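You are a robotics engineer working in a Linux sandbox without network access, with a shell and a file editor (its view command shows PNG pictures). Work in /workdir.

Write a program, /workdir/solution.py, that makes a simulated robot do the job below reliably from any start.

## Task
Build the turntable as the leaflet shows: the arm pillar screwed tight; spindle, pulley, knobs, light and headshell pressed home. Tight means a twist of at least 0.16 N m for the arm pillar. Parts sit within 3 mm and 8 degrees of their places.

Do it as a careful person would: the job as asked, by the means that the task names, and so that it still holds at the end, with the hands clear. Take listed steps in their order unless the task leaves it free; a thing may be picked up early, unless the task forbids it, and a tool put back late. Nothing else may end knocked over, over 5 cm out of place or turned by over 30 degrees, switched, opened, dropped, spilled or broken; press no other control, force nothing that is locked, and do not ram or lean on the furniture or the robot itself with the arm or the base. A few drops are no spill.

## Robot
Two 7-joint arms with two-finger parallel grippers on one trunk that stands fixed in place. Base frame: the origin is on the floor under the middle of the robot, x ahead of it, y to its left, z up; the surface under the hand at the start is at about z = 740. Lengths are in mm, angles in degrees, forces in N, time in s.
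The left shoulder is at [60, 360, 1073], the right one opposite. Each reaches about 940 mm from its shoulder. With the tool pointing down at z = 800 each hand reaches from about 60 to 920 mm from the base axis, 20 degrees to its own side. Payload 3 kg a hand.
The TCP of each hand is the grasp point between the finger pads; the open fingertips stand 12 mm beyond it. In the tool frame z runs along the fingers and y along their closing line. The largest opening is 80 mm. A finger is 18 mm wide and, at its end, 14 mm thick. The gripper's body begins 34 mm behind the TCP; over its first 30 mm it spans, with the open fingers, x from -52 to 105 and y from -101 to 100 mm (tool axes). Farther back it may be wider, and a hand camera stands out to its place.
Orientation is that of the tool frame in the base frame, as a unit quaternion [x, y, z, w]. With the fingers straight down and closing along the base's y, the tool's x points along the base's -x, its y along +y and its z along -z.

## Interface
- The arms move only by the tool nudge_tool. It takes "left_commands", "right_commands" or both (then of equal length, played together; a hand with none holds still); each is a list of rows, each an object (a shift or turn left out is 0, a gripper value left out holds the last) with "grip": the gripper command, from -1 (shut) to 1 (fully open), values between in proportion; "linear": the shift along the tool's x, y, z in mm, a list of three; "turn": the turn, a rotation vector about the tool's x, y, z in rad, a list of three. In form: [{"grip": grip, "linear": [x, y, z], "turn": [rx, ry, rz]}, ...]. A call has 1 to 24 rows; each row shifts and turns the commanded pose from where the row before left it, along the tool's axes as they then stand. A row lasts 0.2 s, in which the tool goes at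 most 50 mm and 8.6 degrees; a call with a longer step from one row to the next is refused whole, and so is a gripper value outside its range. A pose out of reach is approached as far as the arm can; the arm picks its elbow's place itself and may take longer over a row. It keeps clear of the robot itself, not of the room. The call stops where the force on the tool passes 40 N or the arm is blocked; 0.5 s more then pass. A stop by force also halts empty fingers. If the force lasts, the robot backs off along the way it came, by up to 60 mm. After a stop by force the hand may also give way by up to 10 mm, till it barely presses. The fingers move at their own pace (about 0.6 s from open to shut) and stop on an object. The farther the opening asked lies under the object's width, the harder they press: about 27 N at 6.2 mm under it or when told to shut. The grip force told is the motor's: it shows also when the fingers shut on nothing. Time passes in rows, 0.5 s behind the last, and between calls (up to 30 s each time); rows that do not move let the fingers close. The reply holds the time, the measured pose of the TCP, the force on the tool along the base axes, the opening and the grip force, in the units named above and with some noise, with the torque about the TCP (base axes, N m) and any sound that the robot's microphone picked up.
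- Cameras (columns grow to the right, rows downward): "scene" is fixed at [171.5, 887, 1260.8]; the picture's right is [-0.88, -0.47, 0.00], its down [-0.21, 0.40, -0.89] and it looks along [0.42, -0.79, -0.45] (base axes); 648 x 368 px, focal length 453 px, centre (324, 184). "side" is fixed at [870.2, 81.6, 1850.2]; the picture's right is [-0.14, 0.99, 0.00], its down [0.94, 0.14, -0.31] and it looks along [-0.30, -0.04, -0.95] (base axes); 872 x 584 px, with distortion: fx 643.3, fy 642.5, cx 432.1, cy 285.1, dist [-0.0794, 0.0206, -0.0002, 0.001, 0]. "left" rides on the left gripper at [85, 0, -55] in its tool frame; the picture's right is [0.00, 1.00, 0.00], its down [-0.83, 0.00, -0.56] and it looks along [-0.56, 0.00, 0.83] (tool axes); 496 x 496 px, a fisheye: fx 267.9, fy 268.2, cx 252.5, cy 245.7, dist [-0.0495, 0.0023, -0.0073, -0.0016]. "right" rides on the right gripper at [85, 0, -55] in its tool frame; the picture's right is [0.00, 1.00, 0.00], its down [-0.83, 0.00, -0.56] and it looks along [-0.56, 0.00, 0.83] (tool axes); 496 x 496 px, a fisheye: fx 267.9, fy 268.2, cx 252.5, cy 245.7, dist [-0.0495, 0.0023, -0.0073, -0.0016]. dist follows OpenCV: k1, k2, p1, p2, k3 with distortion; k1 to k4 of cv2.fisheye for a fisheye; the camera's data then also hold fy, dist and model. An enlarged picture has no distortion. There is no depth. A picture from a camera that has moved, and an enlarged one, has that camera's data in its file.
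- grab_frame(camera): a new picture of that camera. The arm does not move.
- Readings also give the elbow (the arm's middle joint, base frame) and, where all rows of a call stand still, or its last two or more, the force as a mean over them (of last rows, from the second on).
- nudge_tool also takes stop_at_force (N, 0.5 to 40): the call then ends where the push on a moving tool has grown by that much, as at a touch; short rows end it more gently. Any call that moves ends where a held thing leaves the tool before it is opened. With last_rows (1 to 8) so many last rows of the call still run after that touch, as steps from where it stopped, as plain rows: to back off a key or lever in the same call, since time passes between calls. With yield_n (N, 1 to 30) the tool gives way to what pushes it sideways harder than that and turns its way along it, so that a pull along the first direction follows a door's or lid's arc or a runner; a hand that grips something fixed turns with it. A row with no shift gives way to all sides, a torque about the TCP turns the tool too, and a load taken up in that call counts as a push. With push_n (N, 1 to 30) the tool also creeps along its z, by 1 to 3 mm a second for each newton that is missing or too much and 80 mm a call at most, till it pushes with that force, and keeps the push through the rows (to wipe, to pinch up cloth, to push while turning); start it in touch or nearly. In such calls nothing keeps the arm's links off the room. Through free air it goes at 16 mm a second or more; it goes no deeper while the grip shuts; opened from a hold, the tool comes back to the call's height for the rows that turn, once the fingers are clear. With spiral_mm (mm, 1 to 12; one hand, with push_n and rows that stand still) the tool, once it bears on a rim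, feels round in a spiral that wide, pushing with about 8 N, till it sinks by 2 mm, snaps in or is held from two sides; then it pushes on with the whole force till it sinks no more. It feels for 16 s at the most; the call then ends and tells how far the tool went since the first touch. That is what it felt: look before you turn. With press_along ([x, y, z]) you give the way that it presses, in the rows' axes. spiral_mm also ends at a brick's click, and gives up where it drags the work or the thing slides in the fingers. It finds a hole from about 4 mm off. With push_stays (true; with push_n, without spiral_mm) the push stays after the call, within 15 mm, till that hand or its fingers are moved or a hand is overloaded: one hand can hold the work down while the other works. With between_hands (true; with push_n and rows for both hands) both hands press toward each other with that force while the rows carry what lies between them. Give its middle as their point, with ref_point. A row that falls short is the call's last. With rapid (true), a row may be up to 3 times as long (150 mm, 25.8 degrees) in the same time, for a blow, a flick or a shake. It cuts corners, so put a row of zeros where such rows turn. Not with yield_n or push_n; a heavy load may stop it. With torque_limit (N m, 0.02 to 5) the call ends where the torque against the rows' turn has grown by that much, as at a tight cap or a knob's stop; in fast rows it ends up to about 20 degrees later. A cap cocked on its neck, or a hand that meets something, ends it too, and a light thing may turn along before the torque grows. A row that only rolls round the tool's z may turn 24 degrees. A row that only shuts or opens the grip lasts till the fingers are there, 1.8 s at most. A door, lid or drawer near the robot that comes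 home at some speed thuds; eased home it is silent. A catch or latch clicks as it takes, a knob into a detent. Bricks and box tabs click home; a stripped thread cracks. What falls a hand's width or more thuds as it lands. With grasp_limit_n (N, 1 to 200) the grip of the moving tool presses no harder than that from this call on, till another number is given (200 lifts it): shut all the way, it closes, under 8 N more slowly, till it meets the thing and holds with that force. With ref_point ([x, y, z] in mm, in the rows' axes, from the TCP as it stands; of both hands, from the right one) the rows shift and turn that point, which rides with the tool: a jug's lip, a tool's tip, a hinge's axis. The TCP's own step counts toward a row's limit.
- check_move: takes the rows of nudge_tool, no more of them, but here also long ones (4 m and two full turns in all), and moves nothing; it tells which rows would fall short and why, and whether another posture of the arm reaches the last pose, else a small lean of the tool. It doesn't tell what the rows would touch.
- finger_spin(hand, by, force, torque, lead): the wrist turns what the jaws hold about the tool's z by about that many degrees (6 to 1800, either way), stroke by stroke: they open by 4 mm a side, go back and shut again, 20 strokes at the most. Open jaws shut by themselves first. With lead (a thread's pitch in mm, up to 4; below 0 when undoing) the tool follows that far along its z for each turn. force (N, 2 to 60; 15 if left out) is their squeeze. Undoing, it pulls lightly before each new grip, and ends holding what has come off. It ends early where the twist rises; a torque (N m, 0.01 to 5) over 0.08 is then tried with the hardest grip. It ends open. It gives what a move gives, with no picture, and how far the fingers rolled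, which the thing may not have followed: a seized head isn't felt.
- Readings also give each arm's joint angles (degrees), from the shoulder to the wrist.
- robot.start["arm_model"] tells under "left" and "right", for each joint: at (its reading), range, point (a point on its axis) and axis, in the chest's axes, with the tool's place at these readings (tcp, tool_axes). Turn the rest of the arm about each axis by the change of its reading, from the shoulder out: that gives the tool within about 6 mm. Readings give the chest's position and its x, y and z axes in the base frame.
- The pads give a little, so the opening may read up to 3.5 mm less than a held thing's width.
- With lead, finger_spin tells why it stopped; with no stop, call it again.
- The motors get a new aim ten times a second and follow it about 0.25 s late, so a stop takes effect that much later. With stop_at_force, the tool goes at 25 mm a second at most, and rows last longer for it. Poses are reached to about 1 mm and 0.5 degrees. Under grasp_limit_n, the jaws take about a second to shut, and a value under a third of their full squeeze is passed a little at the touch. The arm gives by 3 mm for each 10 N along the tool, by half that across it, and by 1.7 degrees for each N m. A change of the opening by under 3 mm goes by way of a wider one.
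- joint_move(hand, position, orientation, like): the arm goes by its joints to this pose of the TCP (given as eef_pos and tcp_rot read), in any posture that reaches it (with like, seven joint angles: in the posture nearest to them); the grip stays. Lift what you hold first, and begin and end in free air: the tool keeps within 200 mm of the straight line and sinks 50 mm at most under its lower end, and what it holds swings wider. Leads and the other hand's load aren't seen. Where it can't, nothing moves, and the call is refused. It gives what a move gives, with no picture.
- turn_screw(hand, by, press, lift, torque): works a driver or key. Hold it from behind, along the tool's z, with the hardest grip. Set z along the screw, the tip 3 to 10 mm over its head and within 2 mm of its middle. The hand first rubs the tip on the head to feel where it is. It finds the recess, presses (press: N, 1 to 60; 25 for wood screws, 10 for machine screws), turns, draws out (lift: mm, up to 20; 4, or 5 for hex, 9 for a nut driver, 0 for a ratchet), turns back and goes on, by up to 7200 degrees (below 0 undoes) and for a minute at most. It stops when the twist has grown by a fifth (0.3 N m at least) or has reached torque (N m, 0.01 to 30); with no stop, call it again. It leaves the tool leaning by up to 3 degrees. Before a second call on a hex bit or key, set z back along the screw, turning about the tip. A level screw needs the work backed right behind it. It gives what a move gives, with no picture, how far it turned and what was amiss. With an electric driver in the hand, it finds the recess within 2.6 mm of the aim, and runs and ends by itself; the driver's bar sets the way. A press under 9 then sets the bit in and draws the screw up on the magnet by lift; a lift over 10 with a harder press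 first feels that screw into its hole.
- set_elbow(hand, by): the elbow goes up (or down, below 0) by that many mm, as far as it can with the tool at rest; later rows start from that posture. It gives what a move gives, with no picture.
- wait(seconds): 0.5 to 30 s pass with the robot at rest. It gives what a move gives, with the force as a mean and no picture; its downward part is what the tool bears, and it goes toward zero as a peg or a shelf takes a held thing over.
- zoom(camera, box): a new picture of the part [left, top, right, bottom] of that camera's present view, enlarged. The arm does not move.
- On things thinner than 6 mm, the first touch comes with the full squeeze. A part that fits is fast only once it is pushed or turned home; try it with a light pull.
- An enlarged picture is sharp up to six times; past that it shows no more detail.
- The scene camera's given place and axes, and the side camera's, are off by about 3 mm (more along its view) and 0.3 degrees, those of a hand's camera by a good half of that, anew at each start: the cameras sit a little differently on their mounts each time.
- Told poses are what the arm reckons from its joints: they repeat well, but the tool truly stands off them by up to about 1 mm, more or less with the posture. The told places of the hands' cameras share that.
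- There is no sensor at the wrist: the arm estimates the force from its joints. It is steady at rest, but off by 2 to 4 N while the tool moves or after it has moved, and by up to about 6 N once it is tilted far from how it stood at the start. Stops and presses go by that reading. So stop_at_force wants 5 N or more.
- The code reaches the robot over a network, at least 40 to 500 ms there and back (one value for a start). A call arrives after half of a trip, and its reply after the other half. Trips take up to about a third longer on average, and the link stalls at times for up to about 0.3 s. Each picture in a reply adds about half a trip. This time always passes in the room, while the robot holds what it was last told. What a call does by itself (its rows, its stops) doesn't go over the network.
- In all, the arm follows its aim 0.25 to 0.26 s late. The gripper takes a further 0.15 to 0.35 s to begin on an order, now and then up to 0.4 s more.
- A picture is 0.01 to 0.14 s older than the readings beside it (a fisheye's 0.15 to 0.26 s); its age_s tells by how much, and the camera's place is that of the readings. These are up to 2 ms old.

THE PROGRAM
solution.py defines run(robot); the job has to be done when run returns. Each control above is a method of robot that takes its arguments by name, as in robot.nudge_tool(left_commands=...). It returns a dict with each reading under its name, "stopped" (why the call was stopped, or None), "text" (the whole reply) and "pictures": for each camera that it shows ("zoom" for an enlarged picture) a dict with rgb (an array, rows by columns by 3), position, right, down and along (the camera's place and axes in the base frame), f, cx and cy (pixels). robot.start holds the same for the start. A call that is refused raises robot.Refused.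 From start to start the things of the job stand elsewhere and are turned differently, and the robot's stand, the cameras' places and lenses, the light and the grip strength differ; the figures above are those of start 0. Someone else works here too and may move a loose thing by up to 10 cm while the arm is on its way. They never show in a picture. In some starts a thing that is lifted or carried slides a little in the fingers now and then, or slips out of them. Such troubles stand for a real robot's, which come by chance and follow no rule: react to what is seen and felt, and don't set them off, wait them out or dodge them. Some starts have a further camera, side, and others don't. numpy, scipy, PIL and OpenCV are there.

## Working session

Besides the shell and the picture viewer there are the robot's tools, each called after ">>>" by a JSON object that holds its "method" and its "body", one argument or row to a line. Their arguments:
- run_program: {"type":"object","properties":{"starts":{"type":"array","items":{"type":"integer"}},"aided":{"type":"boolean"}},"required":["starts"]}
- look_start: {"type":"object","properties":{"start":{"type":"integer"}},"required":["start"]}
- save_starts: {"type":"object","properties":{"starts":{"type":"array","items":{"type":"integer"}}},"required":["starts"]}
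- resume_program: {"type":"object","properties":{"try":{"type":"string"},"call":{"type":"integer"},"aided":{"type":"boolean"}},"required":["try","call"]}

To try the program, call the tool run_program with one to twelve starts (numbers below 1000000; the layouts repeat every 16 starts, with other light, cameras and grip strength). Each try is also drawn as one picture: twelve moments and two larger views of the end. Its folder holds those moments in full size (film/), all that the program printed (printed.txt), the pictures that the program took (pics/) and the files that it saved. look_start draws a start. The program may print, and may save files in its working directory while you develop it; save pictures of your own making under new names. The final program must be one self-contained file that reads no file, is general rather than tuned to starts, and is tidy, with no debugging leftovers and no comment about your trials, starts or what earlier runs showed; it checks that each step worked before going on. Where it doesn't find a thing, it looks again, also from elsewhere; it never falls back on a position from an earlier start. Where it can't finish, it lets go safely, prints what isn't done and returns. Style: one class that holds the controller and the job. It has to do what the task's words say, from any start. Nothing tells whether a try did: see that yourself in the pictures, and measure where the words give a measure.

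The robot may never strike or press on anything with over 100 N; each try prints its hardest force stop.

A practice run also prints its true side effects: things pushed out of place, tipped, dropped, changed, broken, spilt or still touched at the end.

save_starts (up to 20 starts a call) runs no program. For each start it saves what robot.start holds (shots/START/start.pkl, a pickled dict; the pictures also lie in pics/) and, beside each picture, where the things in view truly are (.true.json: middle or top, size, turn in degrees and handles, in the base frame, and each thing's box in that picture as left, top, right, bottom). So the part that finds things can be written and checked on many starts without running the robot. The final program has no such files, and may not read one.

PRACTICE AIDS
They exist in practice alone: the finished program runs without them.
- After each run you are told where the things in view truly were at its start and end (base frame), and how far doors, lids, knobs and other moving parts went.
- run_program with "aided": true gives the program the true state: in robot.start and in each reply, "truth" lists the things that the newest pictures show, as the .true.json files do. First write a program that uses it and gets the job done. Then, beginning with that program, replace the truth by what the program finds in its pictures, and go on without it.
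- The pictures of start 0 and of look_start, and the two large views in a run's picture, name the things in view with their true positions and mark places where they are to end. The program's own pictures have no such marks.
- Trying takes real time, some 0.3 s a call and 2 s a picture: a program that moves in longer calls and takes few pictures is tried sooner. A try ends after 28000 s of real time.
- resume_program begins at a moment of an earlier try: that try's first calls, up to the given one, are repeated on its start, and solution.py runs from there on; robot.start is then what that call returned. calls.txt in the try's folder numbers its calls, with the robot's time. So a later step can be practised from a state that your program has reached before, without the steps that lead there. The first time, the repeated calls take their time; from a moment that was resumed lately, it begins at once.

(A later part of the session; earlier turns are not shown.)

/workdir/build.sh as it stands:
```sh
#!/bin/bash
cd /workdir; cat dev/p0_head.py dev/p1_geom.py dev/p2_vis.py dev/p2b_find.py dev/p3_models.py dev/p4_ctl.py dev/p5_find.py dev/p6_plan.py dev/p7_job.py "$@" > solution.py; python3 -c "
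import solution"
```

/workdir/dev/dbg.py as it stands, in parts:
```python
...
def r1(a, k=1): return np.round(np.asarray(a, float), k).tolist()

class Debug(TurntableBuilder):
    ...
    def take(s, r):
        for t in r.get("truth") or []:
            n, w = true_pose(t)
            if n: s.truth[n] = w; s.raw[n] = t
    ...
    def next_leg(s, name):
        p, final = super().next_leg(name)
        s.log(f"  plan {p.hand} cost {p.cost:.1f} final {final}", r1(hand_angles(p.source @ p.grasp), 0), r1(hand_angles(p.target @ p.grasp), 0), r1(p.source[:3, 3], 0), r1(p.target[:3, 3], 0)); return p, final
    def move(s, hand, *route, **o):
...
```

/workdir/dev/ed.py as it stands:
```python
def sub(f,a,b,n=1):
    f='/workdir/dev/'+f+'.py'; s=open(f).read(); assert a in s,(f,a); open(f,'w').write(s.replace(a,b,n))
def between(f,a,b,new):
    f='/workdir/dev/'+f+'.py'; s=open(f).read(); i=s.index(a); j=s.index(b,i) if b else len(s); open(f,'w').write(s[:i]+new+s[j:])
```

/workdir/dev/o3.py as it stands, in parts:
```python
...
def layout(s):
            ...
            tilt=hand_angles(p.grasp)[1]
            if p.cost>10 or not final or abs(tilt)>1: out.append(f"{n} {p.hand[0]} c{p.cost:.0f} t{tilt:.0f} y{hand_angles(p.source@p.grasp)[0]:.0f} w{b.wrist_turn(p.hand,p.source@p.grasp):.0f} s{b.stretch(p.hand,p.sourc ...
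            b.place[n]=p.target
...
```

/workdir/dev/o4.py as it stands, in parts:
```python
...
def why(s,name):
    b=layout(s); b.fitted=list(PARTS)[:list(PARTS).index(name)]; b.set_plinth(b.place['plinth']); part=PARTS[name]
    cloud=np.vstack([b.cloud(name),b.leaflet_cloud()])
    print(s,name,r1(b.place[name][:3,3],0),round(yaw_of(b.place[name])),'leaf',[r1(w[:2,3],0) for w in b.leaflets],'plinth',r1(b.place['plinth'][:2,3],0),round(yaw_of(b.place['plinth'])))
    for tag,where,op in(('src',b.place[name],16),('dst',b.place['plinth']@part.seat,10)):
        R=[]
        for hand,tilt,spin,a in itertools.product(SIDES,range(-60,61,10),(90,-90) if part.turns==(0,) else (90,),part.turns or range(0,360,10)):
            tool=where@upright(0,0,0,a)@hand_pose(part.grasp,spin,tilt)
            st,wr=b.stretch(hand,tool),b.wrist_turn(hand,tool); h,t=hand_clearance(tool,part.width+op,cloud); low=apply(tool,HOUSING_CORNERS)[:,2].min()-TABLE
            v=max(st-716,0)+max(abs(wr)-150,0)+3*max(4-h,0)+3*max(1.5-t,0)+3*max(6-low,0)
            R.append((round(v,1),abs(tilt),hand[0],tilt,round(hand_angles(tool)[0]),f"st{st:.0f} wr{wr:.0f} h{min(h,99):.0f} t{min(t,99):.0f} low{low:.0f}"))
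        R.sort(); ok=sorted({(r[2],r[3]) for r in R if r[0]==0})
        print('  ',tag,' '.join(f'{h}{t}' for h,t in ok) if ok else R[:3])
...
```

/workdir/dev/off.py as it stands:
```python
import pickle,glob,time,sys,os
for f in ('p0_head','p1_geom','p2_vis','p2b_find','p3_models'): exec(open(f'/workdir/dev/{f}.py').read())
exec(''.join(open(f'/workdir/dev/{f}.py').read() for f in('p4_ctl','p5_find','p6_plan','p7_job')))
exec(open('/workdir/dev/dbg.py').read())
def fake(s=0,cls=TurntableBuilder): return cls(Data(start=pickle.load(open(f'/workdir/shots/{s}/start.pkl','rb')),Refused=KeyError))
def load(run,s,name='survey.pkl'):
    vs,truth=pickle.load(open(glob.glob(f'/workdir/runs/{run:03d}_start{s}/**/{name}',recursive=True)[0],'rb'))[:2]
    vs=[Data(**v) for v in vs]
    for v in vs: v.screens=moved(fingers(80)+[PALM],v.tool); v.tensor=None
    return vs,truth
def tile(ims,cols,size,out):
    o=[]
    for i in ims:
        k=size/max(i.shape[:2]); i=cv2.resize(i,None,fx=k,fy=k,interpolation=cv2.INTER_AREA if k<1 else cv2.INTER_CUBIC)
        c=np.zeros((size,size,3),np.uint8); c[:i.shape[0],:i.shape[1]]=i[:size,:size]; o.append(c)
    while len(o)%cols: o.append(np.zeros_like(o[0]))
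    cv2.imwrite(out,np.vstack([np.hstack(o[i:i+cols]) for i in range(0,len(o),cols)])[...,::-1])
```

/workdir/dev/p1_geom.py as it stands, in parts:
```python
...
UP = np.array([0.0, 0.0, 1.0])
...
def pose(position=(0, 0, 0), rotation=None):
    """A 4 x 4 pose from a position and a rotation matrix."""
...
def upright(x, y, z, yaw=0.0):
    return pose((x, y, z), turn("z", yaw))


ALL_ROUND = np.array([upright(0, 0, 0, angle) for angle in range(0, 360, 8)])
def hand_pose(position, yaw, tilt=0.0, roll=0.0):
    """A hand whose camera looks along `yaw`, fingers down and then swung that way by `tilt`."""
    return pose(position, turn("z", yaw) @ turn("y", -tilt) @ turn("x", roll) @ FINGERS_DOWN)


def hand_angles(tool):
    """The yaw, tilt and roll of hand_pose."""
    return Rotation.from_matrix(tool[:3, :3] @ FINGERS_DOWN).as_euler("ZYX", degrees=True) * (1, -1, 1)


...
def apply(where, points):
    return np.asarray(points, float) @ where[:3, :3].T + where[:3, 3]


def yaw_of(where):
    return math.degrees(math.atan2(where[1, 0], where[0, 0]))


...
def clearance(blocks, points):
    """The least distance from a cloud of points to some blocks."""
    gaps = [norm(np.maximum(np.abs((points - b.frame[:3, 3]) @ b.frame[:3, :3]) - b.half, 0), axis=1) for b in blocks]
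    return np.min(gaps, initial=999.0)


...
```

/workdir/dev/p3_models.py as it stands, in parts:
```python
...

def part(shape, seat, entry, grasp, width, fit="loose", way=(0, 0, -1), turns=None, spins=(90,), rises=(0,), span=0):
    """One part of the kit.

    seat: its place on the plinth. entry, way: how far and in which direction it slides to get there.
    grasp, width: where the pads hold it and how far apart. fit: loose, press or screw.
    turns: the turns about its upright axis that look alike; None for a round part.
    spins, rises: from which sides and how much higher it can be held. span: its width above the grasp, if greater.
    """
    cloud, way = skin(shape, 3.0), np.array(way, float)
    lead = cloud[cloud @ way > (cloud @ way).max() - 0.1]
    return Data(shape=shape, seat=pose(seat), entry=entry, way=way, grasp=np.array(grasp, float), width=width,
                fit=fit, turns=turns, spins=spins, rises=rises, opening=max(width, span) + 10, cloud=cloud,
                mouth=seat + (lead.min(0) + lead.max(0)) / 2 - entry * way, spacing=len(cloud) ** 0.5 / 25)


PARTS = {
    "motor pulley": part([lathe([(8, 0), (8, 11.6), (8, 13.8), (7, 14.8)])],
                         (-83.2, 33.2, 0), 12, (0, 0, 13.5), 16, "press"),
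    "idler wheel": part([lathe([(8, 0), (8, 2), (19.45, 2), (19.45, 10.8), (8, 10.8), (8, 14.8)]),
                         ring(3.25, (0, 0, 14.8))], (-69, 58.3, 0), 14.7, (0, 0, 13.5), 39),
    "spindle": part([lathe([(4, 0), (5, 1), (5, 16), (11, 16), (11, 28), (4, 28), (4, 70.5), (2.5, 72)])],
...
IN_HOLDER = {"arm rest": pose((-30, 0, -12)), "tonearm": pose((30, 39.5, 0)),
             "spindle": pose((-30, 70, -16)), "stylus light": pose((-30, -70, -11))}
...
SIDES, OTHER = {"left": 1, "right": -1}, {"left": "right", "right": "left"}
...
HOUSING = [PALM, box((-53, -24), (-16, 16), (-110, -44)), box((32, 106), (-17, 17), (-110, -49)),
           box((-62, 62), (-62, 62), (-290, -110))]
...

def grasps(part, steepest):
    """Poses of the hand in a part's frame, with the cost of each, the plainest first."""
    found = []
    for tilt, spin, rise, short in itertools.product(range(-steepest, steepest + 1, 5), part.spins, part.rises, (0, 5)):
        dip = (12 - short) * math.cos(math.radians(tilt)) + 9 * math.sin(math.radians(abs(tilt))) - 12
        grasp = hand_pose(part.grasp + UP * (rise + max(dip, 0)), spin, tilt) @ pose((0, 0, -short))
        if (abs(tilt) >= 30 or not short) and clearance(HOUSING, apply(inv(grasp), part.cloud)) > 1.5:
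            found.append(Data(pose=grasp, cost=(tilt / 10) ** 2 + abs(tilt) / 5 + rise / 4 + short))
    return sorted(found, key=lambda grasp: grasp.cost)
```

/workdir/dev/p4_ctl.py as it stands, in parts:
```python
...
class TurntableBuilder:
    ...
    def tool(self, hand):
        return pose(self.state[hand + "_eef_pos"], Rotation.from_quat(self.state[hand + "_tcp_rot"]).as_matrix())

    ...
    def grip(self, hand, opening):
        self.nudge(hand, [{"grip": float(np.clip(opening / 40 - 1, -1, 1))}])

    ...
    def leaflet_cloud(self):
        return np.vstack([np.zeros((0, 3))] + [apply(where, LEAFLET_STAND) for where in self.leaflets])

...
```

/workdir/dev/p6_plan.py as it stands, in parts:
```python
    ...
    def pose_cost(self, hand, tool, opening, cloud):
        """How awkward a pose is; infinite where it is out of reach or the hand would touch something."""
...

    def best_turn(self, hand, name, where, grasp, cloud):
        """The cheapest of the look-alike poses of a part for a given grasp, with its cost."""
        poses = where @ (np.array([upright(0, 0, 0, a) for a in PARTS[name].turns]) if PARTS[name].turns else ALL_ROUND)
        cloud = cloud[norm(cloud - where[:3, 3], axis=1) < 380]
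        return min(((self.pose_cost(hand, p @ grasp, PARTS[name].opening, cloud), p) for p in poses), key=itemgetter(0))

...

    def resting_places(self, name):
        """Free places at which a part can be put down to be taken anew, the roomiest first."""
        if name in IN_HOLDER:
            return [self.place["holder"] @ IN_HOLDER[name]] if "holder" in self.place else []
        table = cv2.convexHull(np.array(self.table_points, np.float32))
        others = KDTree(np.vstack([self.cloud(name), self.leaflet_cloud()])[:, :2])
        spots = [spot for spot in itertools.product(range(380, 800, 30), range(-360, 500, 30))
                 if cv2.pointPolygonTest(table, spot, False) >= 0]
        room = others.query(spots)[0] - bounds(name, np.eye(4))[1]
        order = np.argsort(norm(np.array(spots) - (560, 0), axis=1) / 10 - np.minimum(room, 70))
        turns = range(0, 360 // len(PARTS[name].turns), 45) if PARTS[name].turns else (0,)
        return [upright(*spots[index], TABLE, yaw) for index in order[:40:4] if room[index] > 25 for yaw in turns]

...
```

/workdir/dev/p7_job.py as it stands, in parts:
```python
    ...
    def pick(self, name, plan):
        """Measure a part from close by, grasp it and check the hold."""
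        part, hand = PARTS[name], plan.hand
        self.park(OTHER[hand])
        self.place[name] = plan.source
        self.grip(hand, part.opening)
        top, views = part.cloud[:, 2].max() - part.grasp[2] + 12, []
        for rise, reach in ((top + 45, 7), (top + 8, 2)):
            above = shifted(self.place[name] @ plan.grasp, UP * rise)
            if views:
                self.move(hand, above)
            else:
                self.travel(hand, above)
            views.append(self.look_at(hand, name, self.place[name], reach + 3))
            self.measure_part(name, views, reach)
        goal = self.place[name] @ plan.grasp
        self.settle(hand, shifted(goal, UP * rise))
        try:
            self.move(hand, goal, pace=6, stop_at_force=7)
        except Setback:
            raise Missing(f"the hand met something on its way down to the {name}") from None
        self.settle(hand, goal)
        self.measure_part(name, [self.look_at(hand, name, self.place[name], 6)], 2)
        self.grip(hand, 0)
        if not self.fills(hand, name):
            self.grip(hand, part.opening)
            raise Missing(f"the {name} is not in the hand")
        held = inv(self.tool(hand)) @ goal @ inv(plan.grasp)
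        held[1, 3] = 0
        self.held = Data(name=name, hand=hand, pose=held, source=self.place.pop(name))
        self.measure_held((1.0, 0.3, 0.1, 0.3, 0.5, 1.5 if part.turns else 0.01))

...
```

```bash
cd /workdir && sed -i 's/part.width+op/part.opening/; s/range(-60,61,10)/range(-60,61,5)/; s/abs(wr)-150/abs(wr)-158/; s/^for s,n in.*/for s,n in((0,"counterweight"),(7,"counterweight"),(9,"record weight")): why(s,n)/' dev/o4.py && python3 dev/o4.py; python3 - <<'EOF'
__name__='x'; exec(open('/workdir/dev/o3.py').read())
for s in range(16):
    b=layout(s); print(s,[r1((inv(b.place['holder'])@b.place[n])[:2,3],0)+[round(yaw_of(inv(b.place['holder'])@b.place[n]))] for n in('counterweight','headshell')],end='; ')
EOF
```

```text
0 counterweight [653.0, -279.0, 740.0] -81 leaf [[812.0, 53.0]] plinth [535.0, 93.0] -46
   src [(np.float64(3.7), 35, 'r', -35, -171, 'st454 wr-137 h8 t0 low20'), (np.float64(3.8), 40, 'r', -40, -171, 'st453 wr-138 h5 t0 low14'), (np.float64(4.3), 30, 'r', -30, -171, 'st457 wr-137 h11 t0 low26')]
   dst l-55 l-50 l-45 l-40 l-35 l-30 l-25 l-20 l-15 l-10 l-5 l0 l5 l10 l15 l20 l25 l30 l35 l40 l45 l50 l55 r-35 r-30 r-25 r-20 r-15 r-10 r-5 r0 r5 r10 r15 r20
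7 counterweight [654.0, -272.0, 740.0] -89 leaf [[781.0, 71.0]] plinth [655.0, 53.0] -90
   src [(np.float64(4.5), 0, 'r', 0, -179, 'st525 wr-128 h28 t0 low48'), (np.float64(4.5), 0, 'r', 0, 1, 'st525 wr52 h28 t0 low48'), (np.float64(4.5), 5, 'r', -5, -179, 'st509 wr-127 h26 t0 low46')]
   dst l-35 l-30 l-25 l-20 l-15 l-10 l-5 l0 l5 l10 l15 l20 r-35 r-30 r-25 r-20 r-15 r-10 r-5 r0 r5 r10 r15 r20
9 record weight [932.0, -210.0, 740.0] 0 leaf [[806.0, 71.0]] plinth [655.0, 87.0] -82
   src [(10.4, 50, 'r', -50, -130, 'st726 wr154 h8 t41 low7'), (np.float64(12.0), 45, 'r', -45, -170, 'st714 wr-136 h0 t19 low13'), (np.float64(12.0), 45, 'r', -45, -160, 'st714 wr-157 h0 t22 low13')]
   dst l-60 l-55 l-50 l-45 l-40 l-35 l-30 l-25 l-20 l-15 l-10 l-5 l0 l5 l10 l15 l20 l25 l30 l35 l40 l45 l50 r-60 r-55 r-50 r-45 r-40 r-35 r-30 r-25 r-20 r-15 r-10 r-5 r0 r5 r10 r15 r20 r25 r30 r35 r40 r45 r50
0 [[91.0, 12.0, 7], [84.0, -173.0, -4]]; 1 [[12.0, -196.0, -15], [59.0, -227.0, -23]]; 2 [[116.0, -48.0, 7], [161.0, -4.0, 13]]; 3 [[131.0, 39.0, 1], [127.0, -22.0, 15]]; 4 [[98.0, -127.0, 19], [181.0, -103.0, -4]]; 5 [[97.0, -3.0, -25], [31.0, -154.0, -18]]; 6 [[100.0, -48.0, -50], [149.0, -102.0, 18]]; 7 [[88.0, 60.0, 4], [102.0, -127.0, -21]]; 8 [[120.0, 30.0, -26], [94.0, -91.0, 7]]; 9 [[97.0, 163.0, 19], [99.0, 33.0, -21]]; 10 [[135.0, -77.0, -9], [96.0, -10.0, 17]]; 11 [[104.0, 68.0, 26], [144.0, -88.0, 23]]; 12 [[120.0, 137.0, 18], [152.0, -80.0, 31]]; 13 [[143.0, 35.0, 7], [84.0, -178.0, 41]]; 14 [[166.0, -58.0, 18], [126.0, 58.0, -30]]; 15 [[131.0, 41.0, 3], [48.0, -199.0, -30]]; 
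```

```bash
cd /workdir && python3 - <<'EOF'
exec(open('/workdir/dev/ed.py').read())
sub('p3_models','rises=(0,), span=0','rises=(0, 3), span=0')
between('p3_models','def grasps(',None,'''def grasps(name, steepest):
    """The ways to hold a part, the plainest first.

    hold is the hand's pose in the part's frame. A squat round part may also be taken with the hand to one side
    of it (take) and opened wider, so that the closing fingers draw it away from what stands beside it.
    """
    part, found = PARTS[name], []
    room = 0 if part.turns or name in IN_HOLDER else min(18, 40 - part.opening / 2)
    for tilt, spin, rise, short in itertools.product(range(-steepest, steepest + 1, 5), part.spins, part.rises, (0, 5)):
        dip = (12 - short) * math.cos(math.radians(tilt)) + 9 * math.sin(math.radians(abs(tilt))) - 12
        hold = hand_pose(part.grasp + UP * (rise + max(dip, 0)), spin, tilt) @ pose((0, 0, -short))
        if (abs(tilt) >= 30 or not short) and clearance(HOUSING, apply(inv(hold), part.cloud)) > 1.5:
            found += [Data(hold=hold, take=hold @ pose((0, aside, 0)), opening=part.opening + 2 * abs(aside),
                           cost=(tilt / 10) ** 2 + abs(tilt) / 5 + rise / 3 + short + 0.7 * abs(aside))
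                      for aside in {0, room, -room}]
    return sorted(found, key=lambda grasp: grasp.cost)
''')
between('p6_plan','    def best_turn','    def resting_places','''    def best_turn(self, hand, name, where, tool, opening, cloud):
        """The cheapest of the look-alike poses of a part, for a pose of the hand in its frame, with its cost."""
        poses = where @ (np.array([upright(0, 0, 0, a) for a in PARTS[name].turns]) if PARTS[name].turns else ALL_ROUND)
        cloud = cloud[norm(cloud - where[:3, 3], axis=1) < 380]
        return min(((self.pose_cost(hand, p @ tool, opening, cloud), p) for p in poses), key=itemgetter(0))

    def plan(self, name, start, goal, steepest=60):
        """The handiest way to bring a part from one pose to another with one grasp; it costs infinity if none does."""
        cloud, best = np.vstack([self.cloud(name), self.leaflet_cloud()]), Data(cost=math.inf)
        for grasp, hand in itertools.product(grasps(name, steepest), SIDES):
            if grasp.cost < best.cost:
                take_cost, source = self.best_turn(hand, name, start, grasp.take, grasp.opening, cloud)
                if grasp.cost + take_cost < best.cost:
                    put_cost, target = self.best_turn(hand, name, goal, grasp.hold, PARTS[name].opening, cloud)
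                    if grasp.cost + take_cost + put_cost < best.cost:
                        best = Data(hand=hand, grasp=grasp, source=source, target=target,
                                    cost=grasp.cost + take_cost + put_cost)
        return best

''')
sub('p7_job','''        self.grip(hand, part.opening)
        top''','''        self.grip(hand, plan.grasp.opening)
        top''')
sub('p7_job','self.place[name] @ plan.grasp, UP','self.place[name] @ plan.grasp.take, UP')
sub('p7_job','goal = self.place[name] @ plan.grasp\n','goal = self.place[name] @ plan.grasp.take\n')
sub('p7_job','''        held = inv(self.tool(hand)) @ goal @ inv(plan.grasp)
        held[1, 3] = 0
''','''        held = inv(self.tool(hand)) @ goal @ inv(plan.grasp.hold)
        held[1, 3] = 0
''')
sub('p7_job','''            self.grip(hand, part.opening)
            raise''','''            self.grip(hand, plan.grasp.opening)
            raise''')
sub('dbg','p.source @ p.grasp), 0), r1(hand_angles(p.target @ p.grasp), 0)','p.source @ p.grasp.take), 0), r1(hand_angles(p.target @ p.grasp.hold), 0), r1(p.grasp.take[:3, 3])')
s=open('dev/o3.py').read().replace('p.grasp','p.grasp.take').replace('''s{b.stretch''','''o{p.grasp.opening-PARTS[n].opening:.0f} s{b.stretch''').replace('if p.cost>10 or not final or abs(tilt)>1','if p.cost>10 or not final'); open('dev/o3.py','w').write(s)
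EOF
python3 dev/o3.py 0 1 2 3 4 5 6 7 > /tmp/a.txt 2>&1 & python3 dev/o3.py 8 9 10 11 12 13 14 15 > /tmp/b.txt 2>&1; wait; cat /tmp/a.txt /tmp/b.txt; ./build.sh dev/dbg.py
```

```text
0 10s 1 record weight r c22 t30 y50 w-9 o0 s713
1 2s 0 
2 2s 1 
3 2s 1 
4 3s 1 spindle r c53 t-50 y-174 w-108 o0 s715
5 11s 0 idler wheel l c15 t20 y18 w59 o0 s714; arm pillar r c1 t-0 y26 w26 o0 s672 relay [380.0, -180.0]
6 14s 1 volume knob l c43 t30 y-62 w-28 o36 s712; headshell r c5 t-0 y32 w18 o0 s447 relay [380.0, -120.0]
7 3s 1 
8 2s 1 
9 8s 1 record weight r c60 t-55 y-134 w152 o0 s716
10 3s 1 
11 3s 1 
12 18s 1 spindle r c17 t20 y50 w-5 o0 s715; arm pillar r c11 t10 y18 w24 o0 s398 relay [620.0, 240.0]; record weight r c14 t20 y2 w46 o0 s714; counterweight r c11 t15 y-1 w51 o0 s497
13 2s 0 spindle r c18 t25 y-6 w67 o0 s716; volume knob l c18 t25 y-6 w38 o0 s716
14 2s 1 
15 3s 0 
```

>>> {"method": "run_program", "body": {
  "starts": [1,8],
  "aided": true
}}

```text
start 1: the program ran to its end; ended at 824 s after 365 calls; force stops 0; side effects: none; picture: runs/016_start1/film.png
truly, at the start (base frame, mm): turntable plinth middle [554.0, -28.0, 769.0], turned -172.0 degrees; idler wheel middle [867.0, 294.0, 747.0], turned 41.0 degrees; platter middle [604.0, 226.0, 760.0], turned 93.0 degrees; record weight middle [762.0, -97.0, 751.0], turned 49.0 degrees; arm rest middle [666.0, -256.0, 781.0], turned -84.0 degrees; tonearm middle [682.0, -315.0, 773.0], turned -84.0 degrees; counterweight middle [475.0, -318.0, 751.0], turned -99.0 degrees; spindle middle [484.0, -257.0, 776.0], turned -20.0 degrees; motor pulley middle [731.0, 204.0, 748.0], turned -14.0 degrees; arm pillar middle [547.0, -432.0, 766.0], turned -127.0 degrees; headshell middle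 [449.0, -368.0, 750.0], turned -107.0 degrees; stylus light middle [780.0, -21.0, 765.0], turned -87.0 degrees; volume knob middle [815.0, 390.0, 749.0], turned -146.0 degrees; pitch knob middle [875.0, 220.0, 749.0], turned -6.0 degrees; turntable parts holder middle [669.0, -286.0, 757.0], turned -84.0 degrees; yellow filter middle [535.0, 455.0, 748.0], turned -90.0 degrees
truly, at the end (base frame, mm): turntable plinth middle [553.0, -28.0, 769.0], turned -171.0 degrees; idler wheel middle [630.0, -75.0, 792.0], turned -43.0 degrees; platter middle [604.0, 226.0, 760.0], turned 93.0 degrees; record weight middle [762.0, -97.0, 751.0], turned 49.0 degrees; arm rest middle [666.0, -256.0, 781.0], turned -84.0 degrees; tonearm middle [682.0, -315.0, 773.0], turned -84.0 degrees; counterweight middle [475.0, -318.0, 751.0], turned -99.0 degrees; spindle middle [594.0, -30.0, 804.0], turned 0.0 degrees; motor pulley middle [640.0, -48.0, 792.0], turned -33.0 degrees; arm pillar middle [463.0, -100.0, 810.0], turned -83.0 degrees; headshell middle [449.0, -368.0, 750.0], turned -107.0 degrees; stylus light middle [520.0, 57.0, 799.0], turned -26.0 degrees; volume knob middle [660.0, 68.0, 793.0], turned -166.0 degrees; pitch knob middle [480.0, 43.0, 793.0], turned 30.0 degrees; blue filter middle [535.0, 590.0, 748.0], turned -90.0 degrees; yellow filter middle [535.0, 455.0, 748.0], turned -90.0 degrees
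Setback: the arm pillar does not get tight.
Setback: the arm pillar is not to be seen.
Setback: the right hand did not get where it should: it fell short.
Setback: the right hand did not get where it should: it fell short.
Setback: the right hand did not get where it should: it fell short.
Setback: the right hand did not get where it should: it fell short.
Setback: the right hand did not get where it should: it fell short.
Not fitted: arm pillar, arm rest, platter, record weight, tonearm, headshell, counterweight.

start 8: the program ran to its end; ended at 454 s after 232 calls; force stops 0; side effects: none; picture: runs/016_start8/film.png
truly, at the start (base frame, mm): turntable plinth middle [478.0, 66.0, 769.0], turned 178.0 degrees; idler wheel middle [760.0, 374.0, 747.0], turned 33.0 degrees; platter middle [490.0, 388.0, 760.0], turned -90.0 degrees; record weight middle [498.0, -286.0, 751.0], turned -140.0 degrees; arm rest middle [583.0, -92.0, 781.0], turned -89.0 degrees; tonearm middle [594.0, -152.0, 773.0], turned -89.0 degrees; counterweight middle [616.0, -241.0, 751.0], turned -115.0 degrees; spindle middle [666.0, 150.0, 776.0], turned -25.0 degrees; motor pulley middle [676.0, 206.0, 748.0], turned -154.0 degrees; arm pillar middle [763.0, 34.0, 766.0], turned -5.0 degrees; headshell middle [495.0, -218.0, 750.0], turned -82.0 degrees; stylus light middle [747.0, -83.0, 765.0], turned 110.0 degrees; volume knob middle [728.0, 141.0, 749.0], turned -43.0 degrees; pitch knob middle [585.0, 269.0, 749.0], turned 124.0 degrees; turntable parts holder middle [584.0, -122.0, 757.0], turned -89.0 degrees; leaflet middle [909.0, 110.0, 873.0], turned -90.0 degrees
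truly, at the end (base frame, mm): turntable plinth middle [478.0, 66.0, 769.0], turned 178.0 degrees; idler wheel middle [760.0, 374.0, 747.0], turned 33.0 degrees; platter middle [490.0, 388.0, 760.0], turned -90.0 degrees; record weight middle [498.0, -286.0, 751.0], turned -140.0 degrees; arm rest middle [583.0, -92.0, 781.0], turned -89.0 degrees; tonearm middle [594.0, -152.0, 773.0], turned -89.0 degrees; counterweight middle [616.0, -241.0, 751.0], turned -115.0 degrees; spindle middle [666.0, 150.0, 776.0], turned -25.0 degrees; motor pulley middle [559.0, 20.0, 792.0], turned 172.0 degrees; arm pillar middle [763.0, 34.0, 766.0], turned -5.0 degrees; headshell middle [495.0, -218.0, 750.0], turned -82.0 degrees; stylus light middle [747.0, -83.0, 765.0], turned 110.0 degrees; volume knob middle [728.0, 141.0, 749.0], turned -43.0 degrees; pitch knob middle [585.0, 269.0, 749.0], turned 124.0 degrees; yellow filter middle [535.0, 605.0, 748.0], turned -90.0 degrees; red filter middle [565.0, 670.0, 748.0], turned -90.0 degrees
Setback: the motor pulley has slipped from the left hand.
Setback: the left hand did not get where it should: stopped in row 1 (left hand): the held thing left the tool; the commanded pose is now the measured one.
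Setback: the motor pulley is not to be seen.
Setback: the motor pulley is not to be seen.
Setback: the motor pulley is not to be seen.
Setback: the motor pulley is not to be seen.
Not fitted: motor pulley, idler wheel, spindle, stylus light, pitch knob, volume knob, arm pillar, arm rest, platter, record weight, tonearm, headshell, counterweight.
```

```bash
cd /workdir; wc -l dev/p*.py dev/dbg.py; cat dev/p4_ctl.py
```

```text
   12 dev/p0_head.py
  212 dev/p1_geom.py
  140 dev/p2_vis.py
   84 dev/p2b_find.py
  152 dev/p3_models.py
  204 dev/p4_ctl.py
  148 dev/p5_find.py
  193 dev/p5_old.py
  109 dev/p6_plan.py
  191 dev/p7_job.py
    4 dev/p8_run.py
   24 dev/plinth_ba.py
   77 dev/dbg.py
 1550 total


# ---------------------------------------------------------------- the robot and the job

class Setback(Exception):
    """A step did not go as planned."""


class Missing(Setback):
    """A thing is not where it was believed to be."""


class TurntableBuilder:
    """Drives both arms and builds the turntable."""

    def __init__(self, robot):
        self.robot = robot
        self.state = dict(robot.start)
        self.lens = {hand: robot.start["pictures"][hand] for hand in SIDES}
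        self.posture = {hand: robot.start[hand + "_joint angles"] for hand in SIDES}
        chest = pose(robot.start["chest position"], np.transpose(robot.start["chest axes"]))
        self.shoulder = {hand: apply(chest, robot.start["arm_model"][hand]["point"][1]) for hand in SIDES}
        self.camera_error = {hand: np.zeros(3) for hand in SIDES}
        self.place = {}
        self.leaflets = []
        self.table_points = []
        self.surveys = 0
        self.awkward = []
        self.fitted = []
        self.held = None
        self.latched = False

    # ------------------------------------------------------------ readings and motion

    def call(self, control, **arguments):
        """Use a control of the robot, and keep its readings and what was heard."""
        try:
            reply = getattr(self.robot, control)(**arguments)
        except self.robot.Refused as refusal:
            raise Setback(f"{control} was refused: {refusal}") from None
        self.state.update(reply)
        for sound in re.findall("snap|pop", str(reply.get("heard"))):
            self.latched = sound == "snap"
        return reply

    def tool(self, hand):
        return pose(self.state[hand + "_eef_pos"], Rotation.from_quat(self.state[hand + "_tcp_rot"]).as_matrix())

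    def opening(self, hand):
        return self.state[hand + "_grip_width"]

    def force(self, hand):
        return np.array(self.state[hand + "_ft_force"], float)

    def wrist_turn(self, hand, tool):
        """The last joint's angle for a pose, counted from the middle of its range."""
        x, y, _ = (self.shoulder[hand] - tool[:3, 3]) @ tool[:3, :3]
        return wrap(SIDES[hand] * math.degrees(math.atan2(y, x)) + 45)

    def stretch(self, hand, tool):
        """The distance from the shoulder to the wrist for a pose."""
        x, y, z = (self.shoulder[hand] - tool[:3, 3]) @ tool[:3, :3]
        return math.hypot(math.hypot(x, y) - 88, z + 207)

    def coordinates(self, hand, tool):
        """Position and angles of a pose, with the yaw unwrapped to the span that the wrist can sweep."""
        x, y, _ = tool[:3, 3] - self.shoulder[hand]
        about = math.degrees(math.atan2(y, x)) + SIDES[hand] * (self.wrist_turn(hand, tool) - 45)
        yaw, tilt, roll = hand_angles(tool)
        return np.r_[tool[:3, 3], about + wrap(yaw - about), tilt, roll]

    def path(self, hand, route, pace, eased=False):
        """Poses at most `pace` mm apart from the present one through those of a route."""
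        poses = [self.tool(hand)]
        for goal in route:
            start, end = self.coordinates(hand, poses[-1]), self.coordinates(hand, goal)
            need = max(norm((end - start)[:3]) / pace, norm((end - start)[3:]) / np.clip(pace / 3, 2, 8), 1e-3)
            weights = np.ones(math.ceil(need))
            if eased and need > 1:
                weights = np.r_[0.3, 0.7, weights[1:], 0.7, 0.3]
            for x, y, z, *angles in start + np.outer(np.cumsum(weights) / weights.sum(), end - start):
                poses.append(hand_pose((x, y, z), *angles))
        return poses

    def nudge(self, hand, rows, **options):
        """Play some rows; returns why they were stopped, or None. A part that leaves the hand is a setback."""
        stopped = None
        for first in range(0, len(rows), 24):
            stopped = self.call("nudge_tool", **{hand + "_commands": rows[first:first + 24]}, **options)["stopped"]
            if self.holds(hand) and not self.fills(hand, self.held.name):
                name, self.held = self.held.name, None
                raise Missing(f"the {name} has slipped from the {hand} hand")
            if stopped:
                break
        return stopped

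    def move(self, hand, *route, pace=45.0, **options):
        """Move through free air."""
        poses = self.path(hand, route, pace, eased=True)
        stopped = self.nudge(hand, [row(inv(a) @ b) for a, b in zip(poses, poses[1:])], **options)
        if stopped or max(gap(self.tool(hand), route[-1])) > 5:
            self.awkward.append(route[-1])
            raise Setback(f"the {hand} hand did not get where it should: {stopped or 'it fell short'}")

    def settle(self, hand, goal):
        """Take up what the arm fell short of a pose."""
        for _ in range(3):
            if max(gap(self.tool(hand), goal)) > 0.3:
                self.move(hand, goal, pace=12)

    def slide(self, hand, offset, pace=5.0, **options):
        """Shift the hand by an offset in the base frame and let it come to rest; returns why it stopped, or None."""
        count = max(1, math.ceil(norm(offset) / pace))
        step = row(pose(offset @ self.tool(hand)[:3, :3] / count))
        return self.nudge(hand, [step] * count + [{}, {}], **options)

    def grip(self, hand, opening):
        self.nudge(hand, [{"grip": float(np.clip(opening / 40 - 1, -1, 1))}])

    def holds(self, hand):
        return self.held is not None and self.held.hand == hand

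    def fills(self, hand, name):
        """Whether the opening of a hand is that of a grasp on a part."""
        return -4 < self.opening(hand) - PARTS[name].width < 2.5

    def load(self, hand):
        """A cloud of points over what a hand holds, in the tool frame."""
        return apply(self.held.pose, CLOUDS[self.held.name]) if self.holds(hand) else np.zeros((0, 3))

    def in_hand(self):
        """The pose of the held part in the base frame."""
        return self.tool(self.held.hand) @ self.held.pose

    # ------------------------------------------------------------ what is known of the table

    def solids(self, *left_out):
        """The solids of all known things but some, in the base frame."""
        return [s for name, where in self.place.items() if name not in left_out for s in moved(SHAPES[name], where)]

    def leaflet_cloud(self):
        return np.vstack([np.zeros((0, 3))] + [apply(where, LEAFLET_STAND) for where in self.leaflets])

    def cloud(self, *left_out):
        """A cloud of points over all known things but some and the leaflets, in the base frame."""
        clouds = [apply(where, CLOUDS[name]) for name, where in self.place.items() if name not in left_out]
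        return np.vstack([np.zeros((0, 3))] + clouds)

    def assembly(self):
        """The plinth with all that is fitted, in the plinth's frame."""
        return PLINTH + [s for name in self.fitted for s in moved(PARTS[name].shape, PARTS[name].seat)]

    def set_plinth(self, where):
        self.place["plinth"] = where
        for name in self.fitted:
            self.place[name] = where @ PARTS[name].seat

    # ------------------------------------------------------------ seeing

    def look(self, hand, point, radius):
        """An enlarged picture from a hand's camera of a ball round a point."""
        lens = self.lens[hand]
        local = CAMERA_AXES @ (apply(inv(self.tool(hand)), point) - CAMERA_AT)
        angle = math.atan2(norm(local[:2]), local[2])
        bent = angle * np.polyval([*lens["dist"][::-1], 1], angle ** 2)
        middle = np.array([lens["cx"], lens["cy"]]) + lens["f"] * bent * unit(local[:2])
        half = max(30.0, lens["f"] * math.atan2(radius, norm(local)))
        size = np.array(lens["rgb"].shape[1::-1])
        middle = np.clip(middle, 20, size - 20)
        corners = np.r_[np.maximum(middle - half, 0), np.minimum(middle + half, size)]
        picture = self.call("zoom", camera=hand, box=[int(c) for c in corners])["pictures"]["zoom"]
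        axes = np.array([picture["right"], picture["down"], picture["along"]])
        rotation = Rotation.from_matrix(axes.T @ CAMERA_AXES).as_matrix()
        tool = pose(picture["position"] - rotation @ CAMERA_AT, rotation)
        return Data(rgb=picture["rgb"], eye=apply(tool, CAMERA_AT + self.camera_error[hand]), axes=axes,
                    focal=picture["f"], centre=np.array([picture["cx"], picture["cy"]]), tensor=None, tool=tool,
                    screens=moved(fingers(self.opening(hand)) + [PALM], tool))

    def look_at(self, hand, name, where, margin):
        middle, radius = bounds(name, where)
        return self.look(hand, middle, radius + margin)

    def look_past(self, hand, point, radius):
        """A picture in which the held part counts as something in the way."""
        view = self.look(hand, point, radius)
        if self.holds(hand):
            view.screens += moved(SHAPES[self.held.name], self.in_hand())
        return view

    def fit(self, label, views, shape, start, spread, **options):
        return refine(views, shape, start, spread, **options)

    def calibrate(self, hand):
        """Find how the hand's camera truly sits, from where it sees its own pads."""
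        self.grip(hand, 40)
        self.nudge(hand, [{}])
        view = self.look(hand, self.tool(hand)[:3, 3], 38)
        view.screens = []
        pads = pad_edges(self.opening(hand))
        seen = search([view], pads, [view.tool], 4.5, 0.5, np.arange(-5, 5.1, 0.5))
        seen, share = self.fit("pads", [view], pads, seen, (3, 3, 3, 0.01, 0.01, 0.01), prior=view.tool)
        if share > 0.6:
            self.camera_error[hand] = -apply(inv(view.tool), seen[:3, 3])
        self.grip(hand, 80)
```

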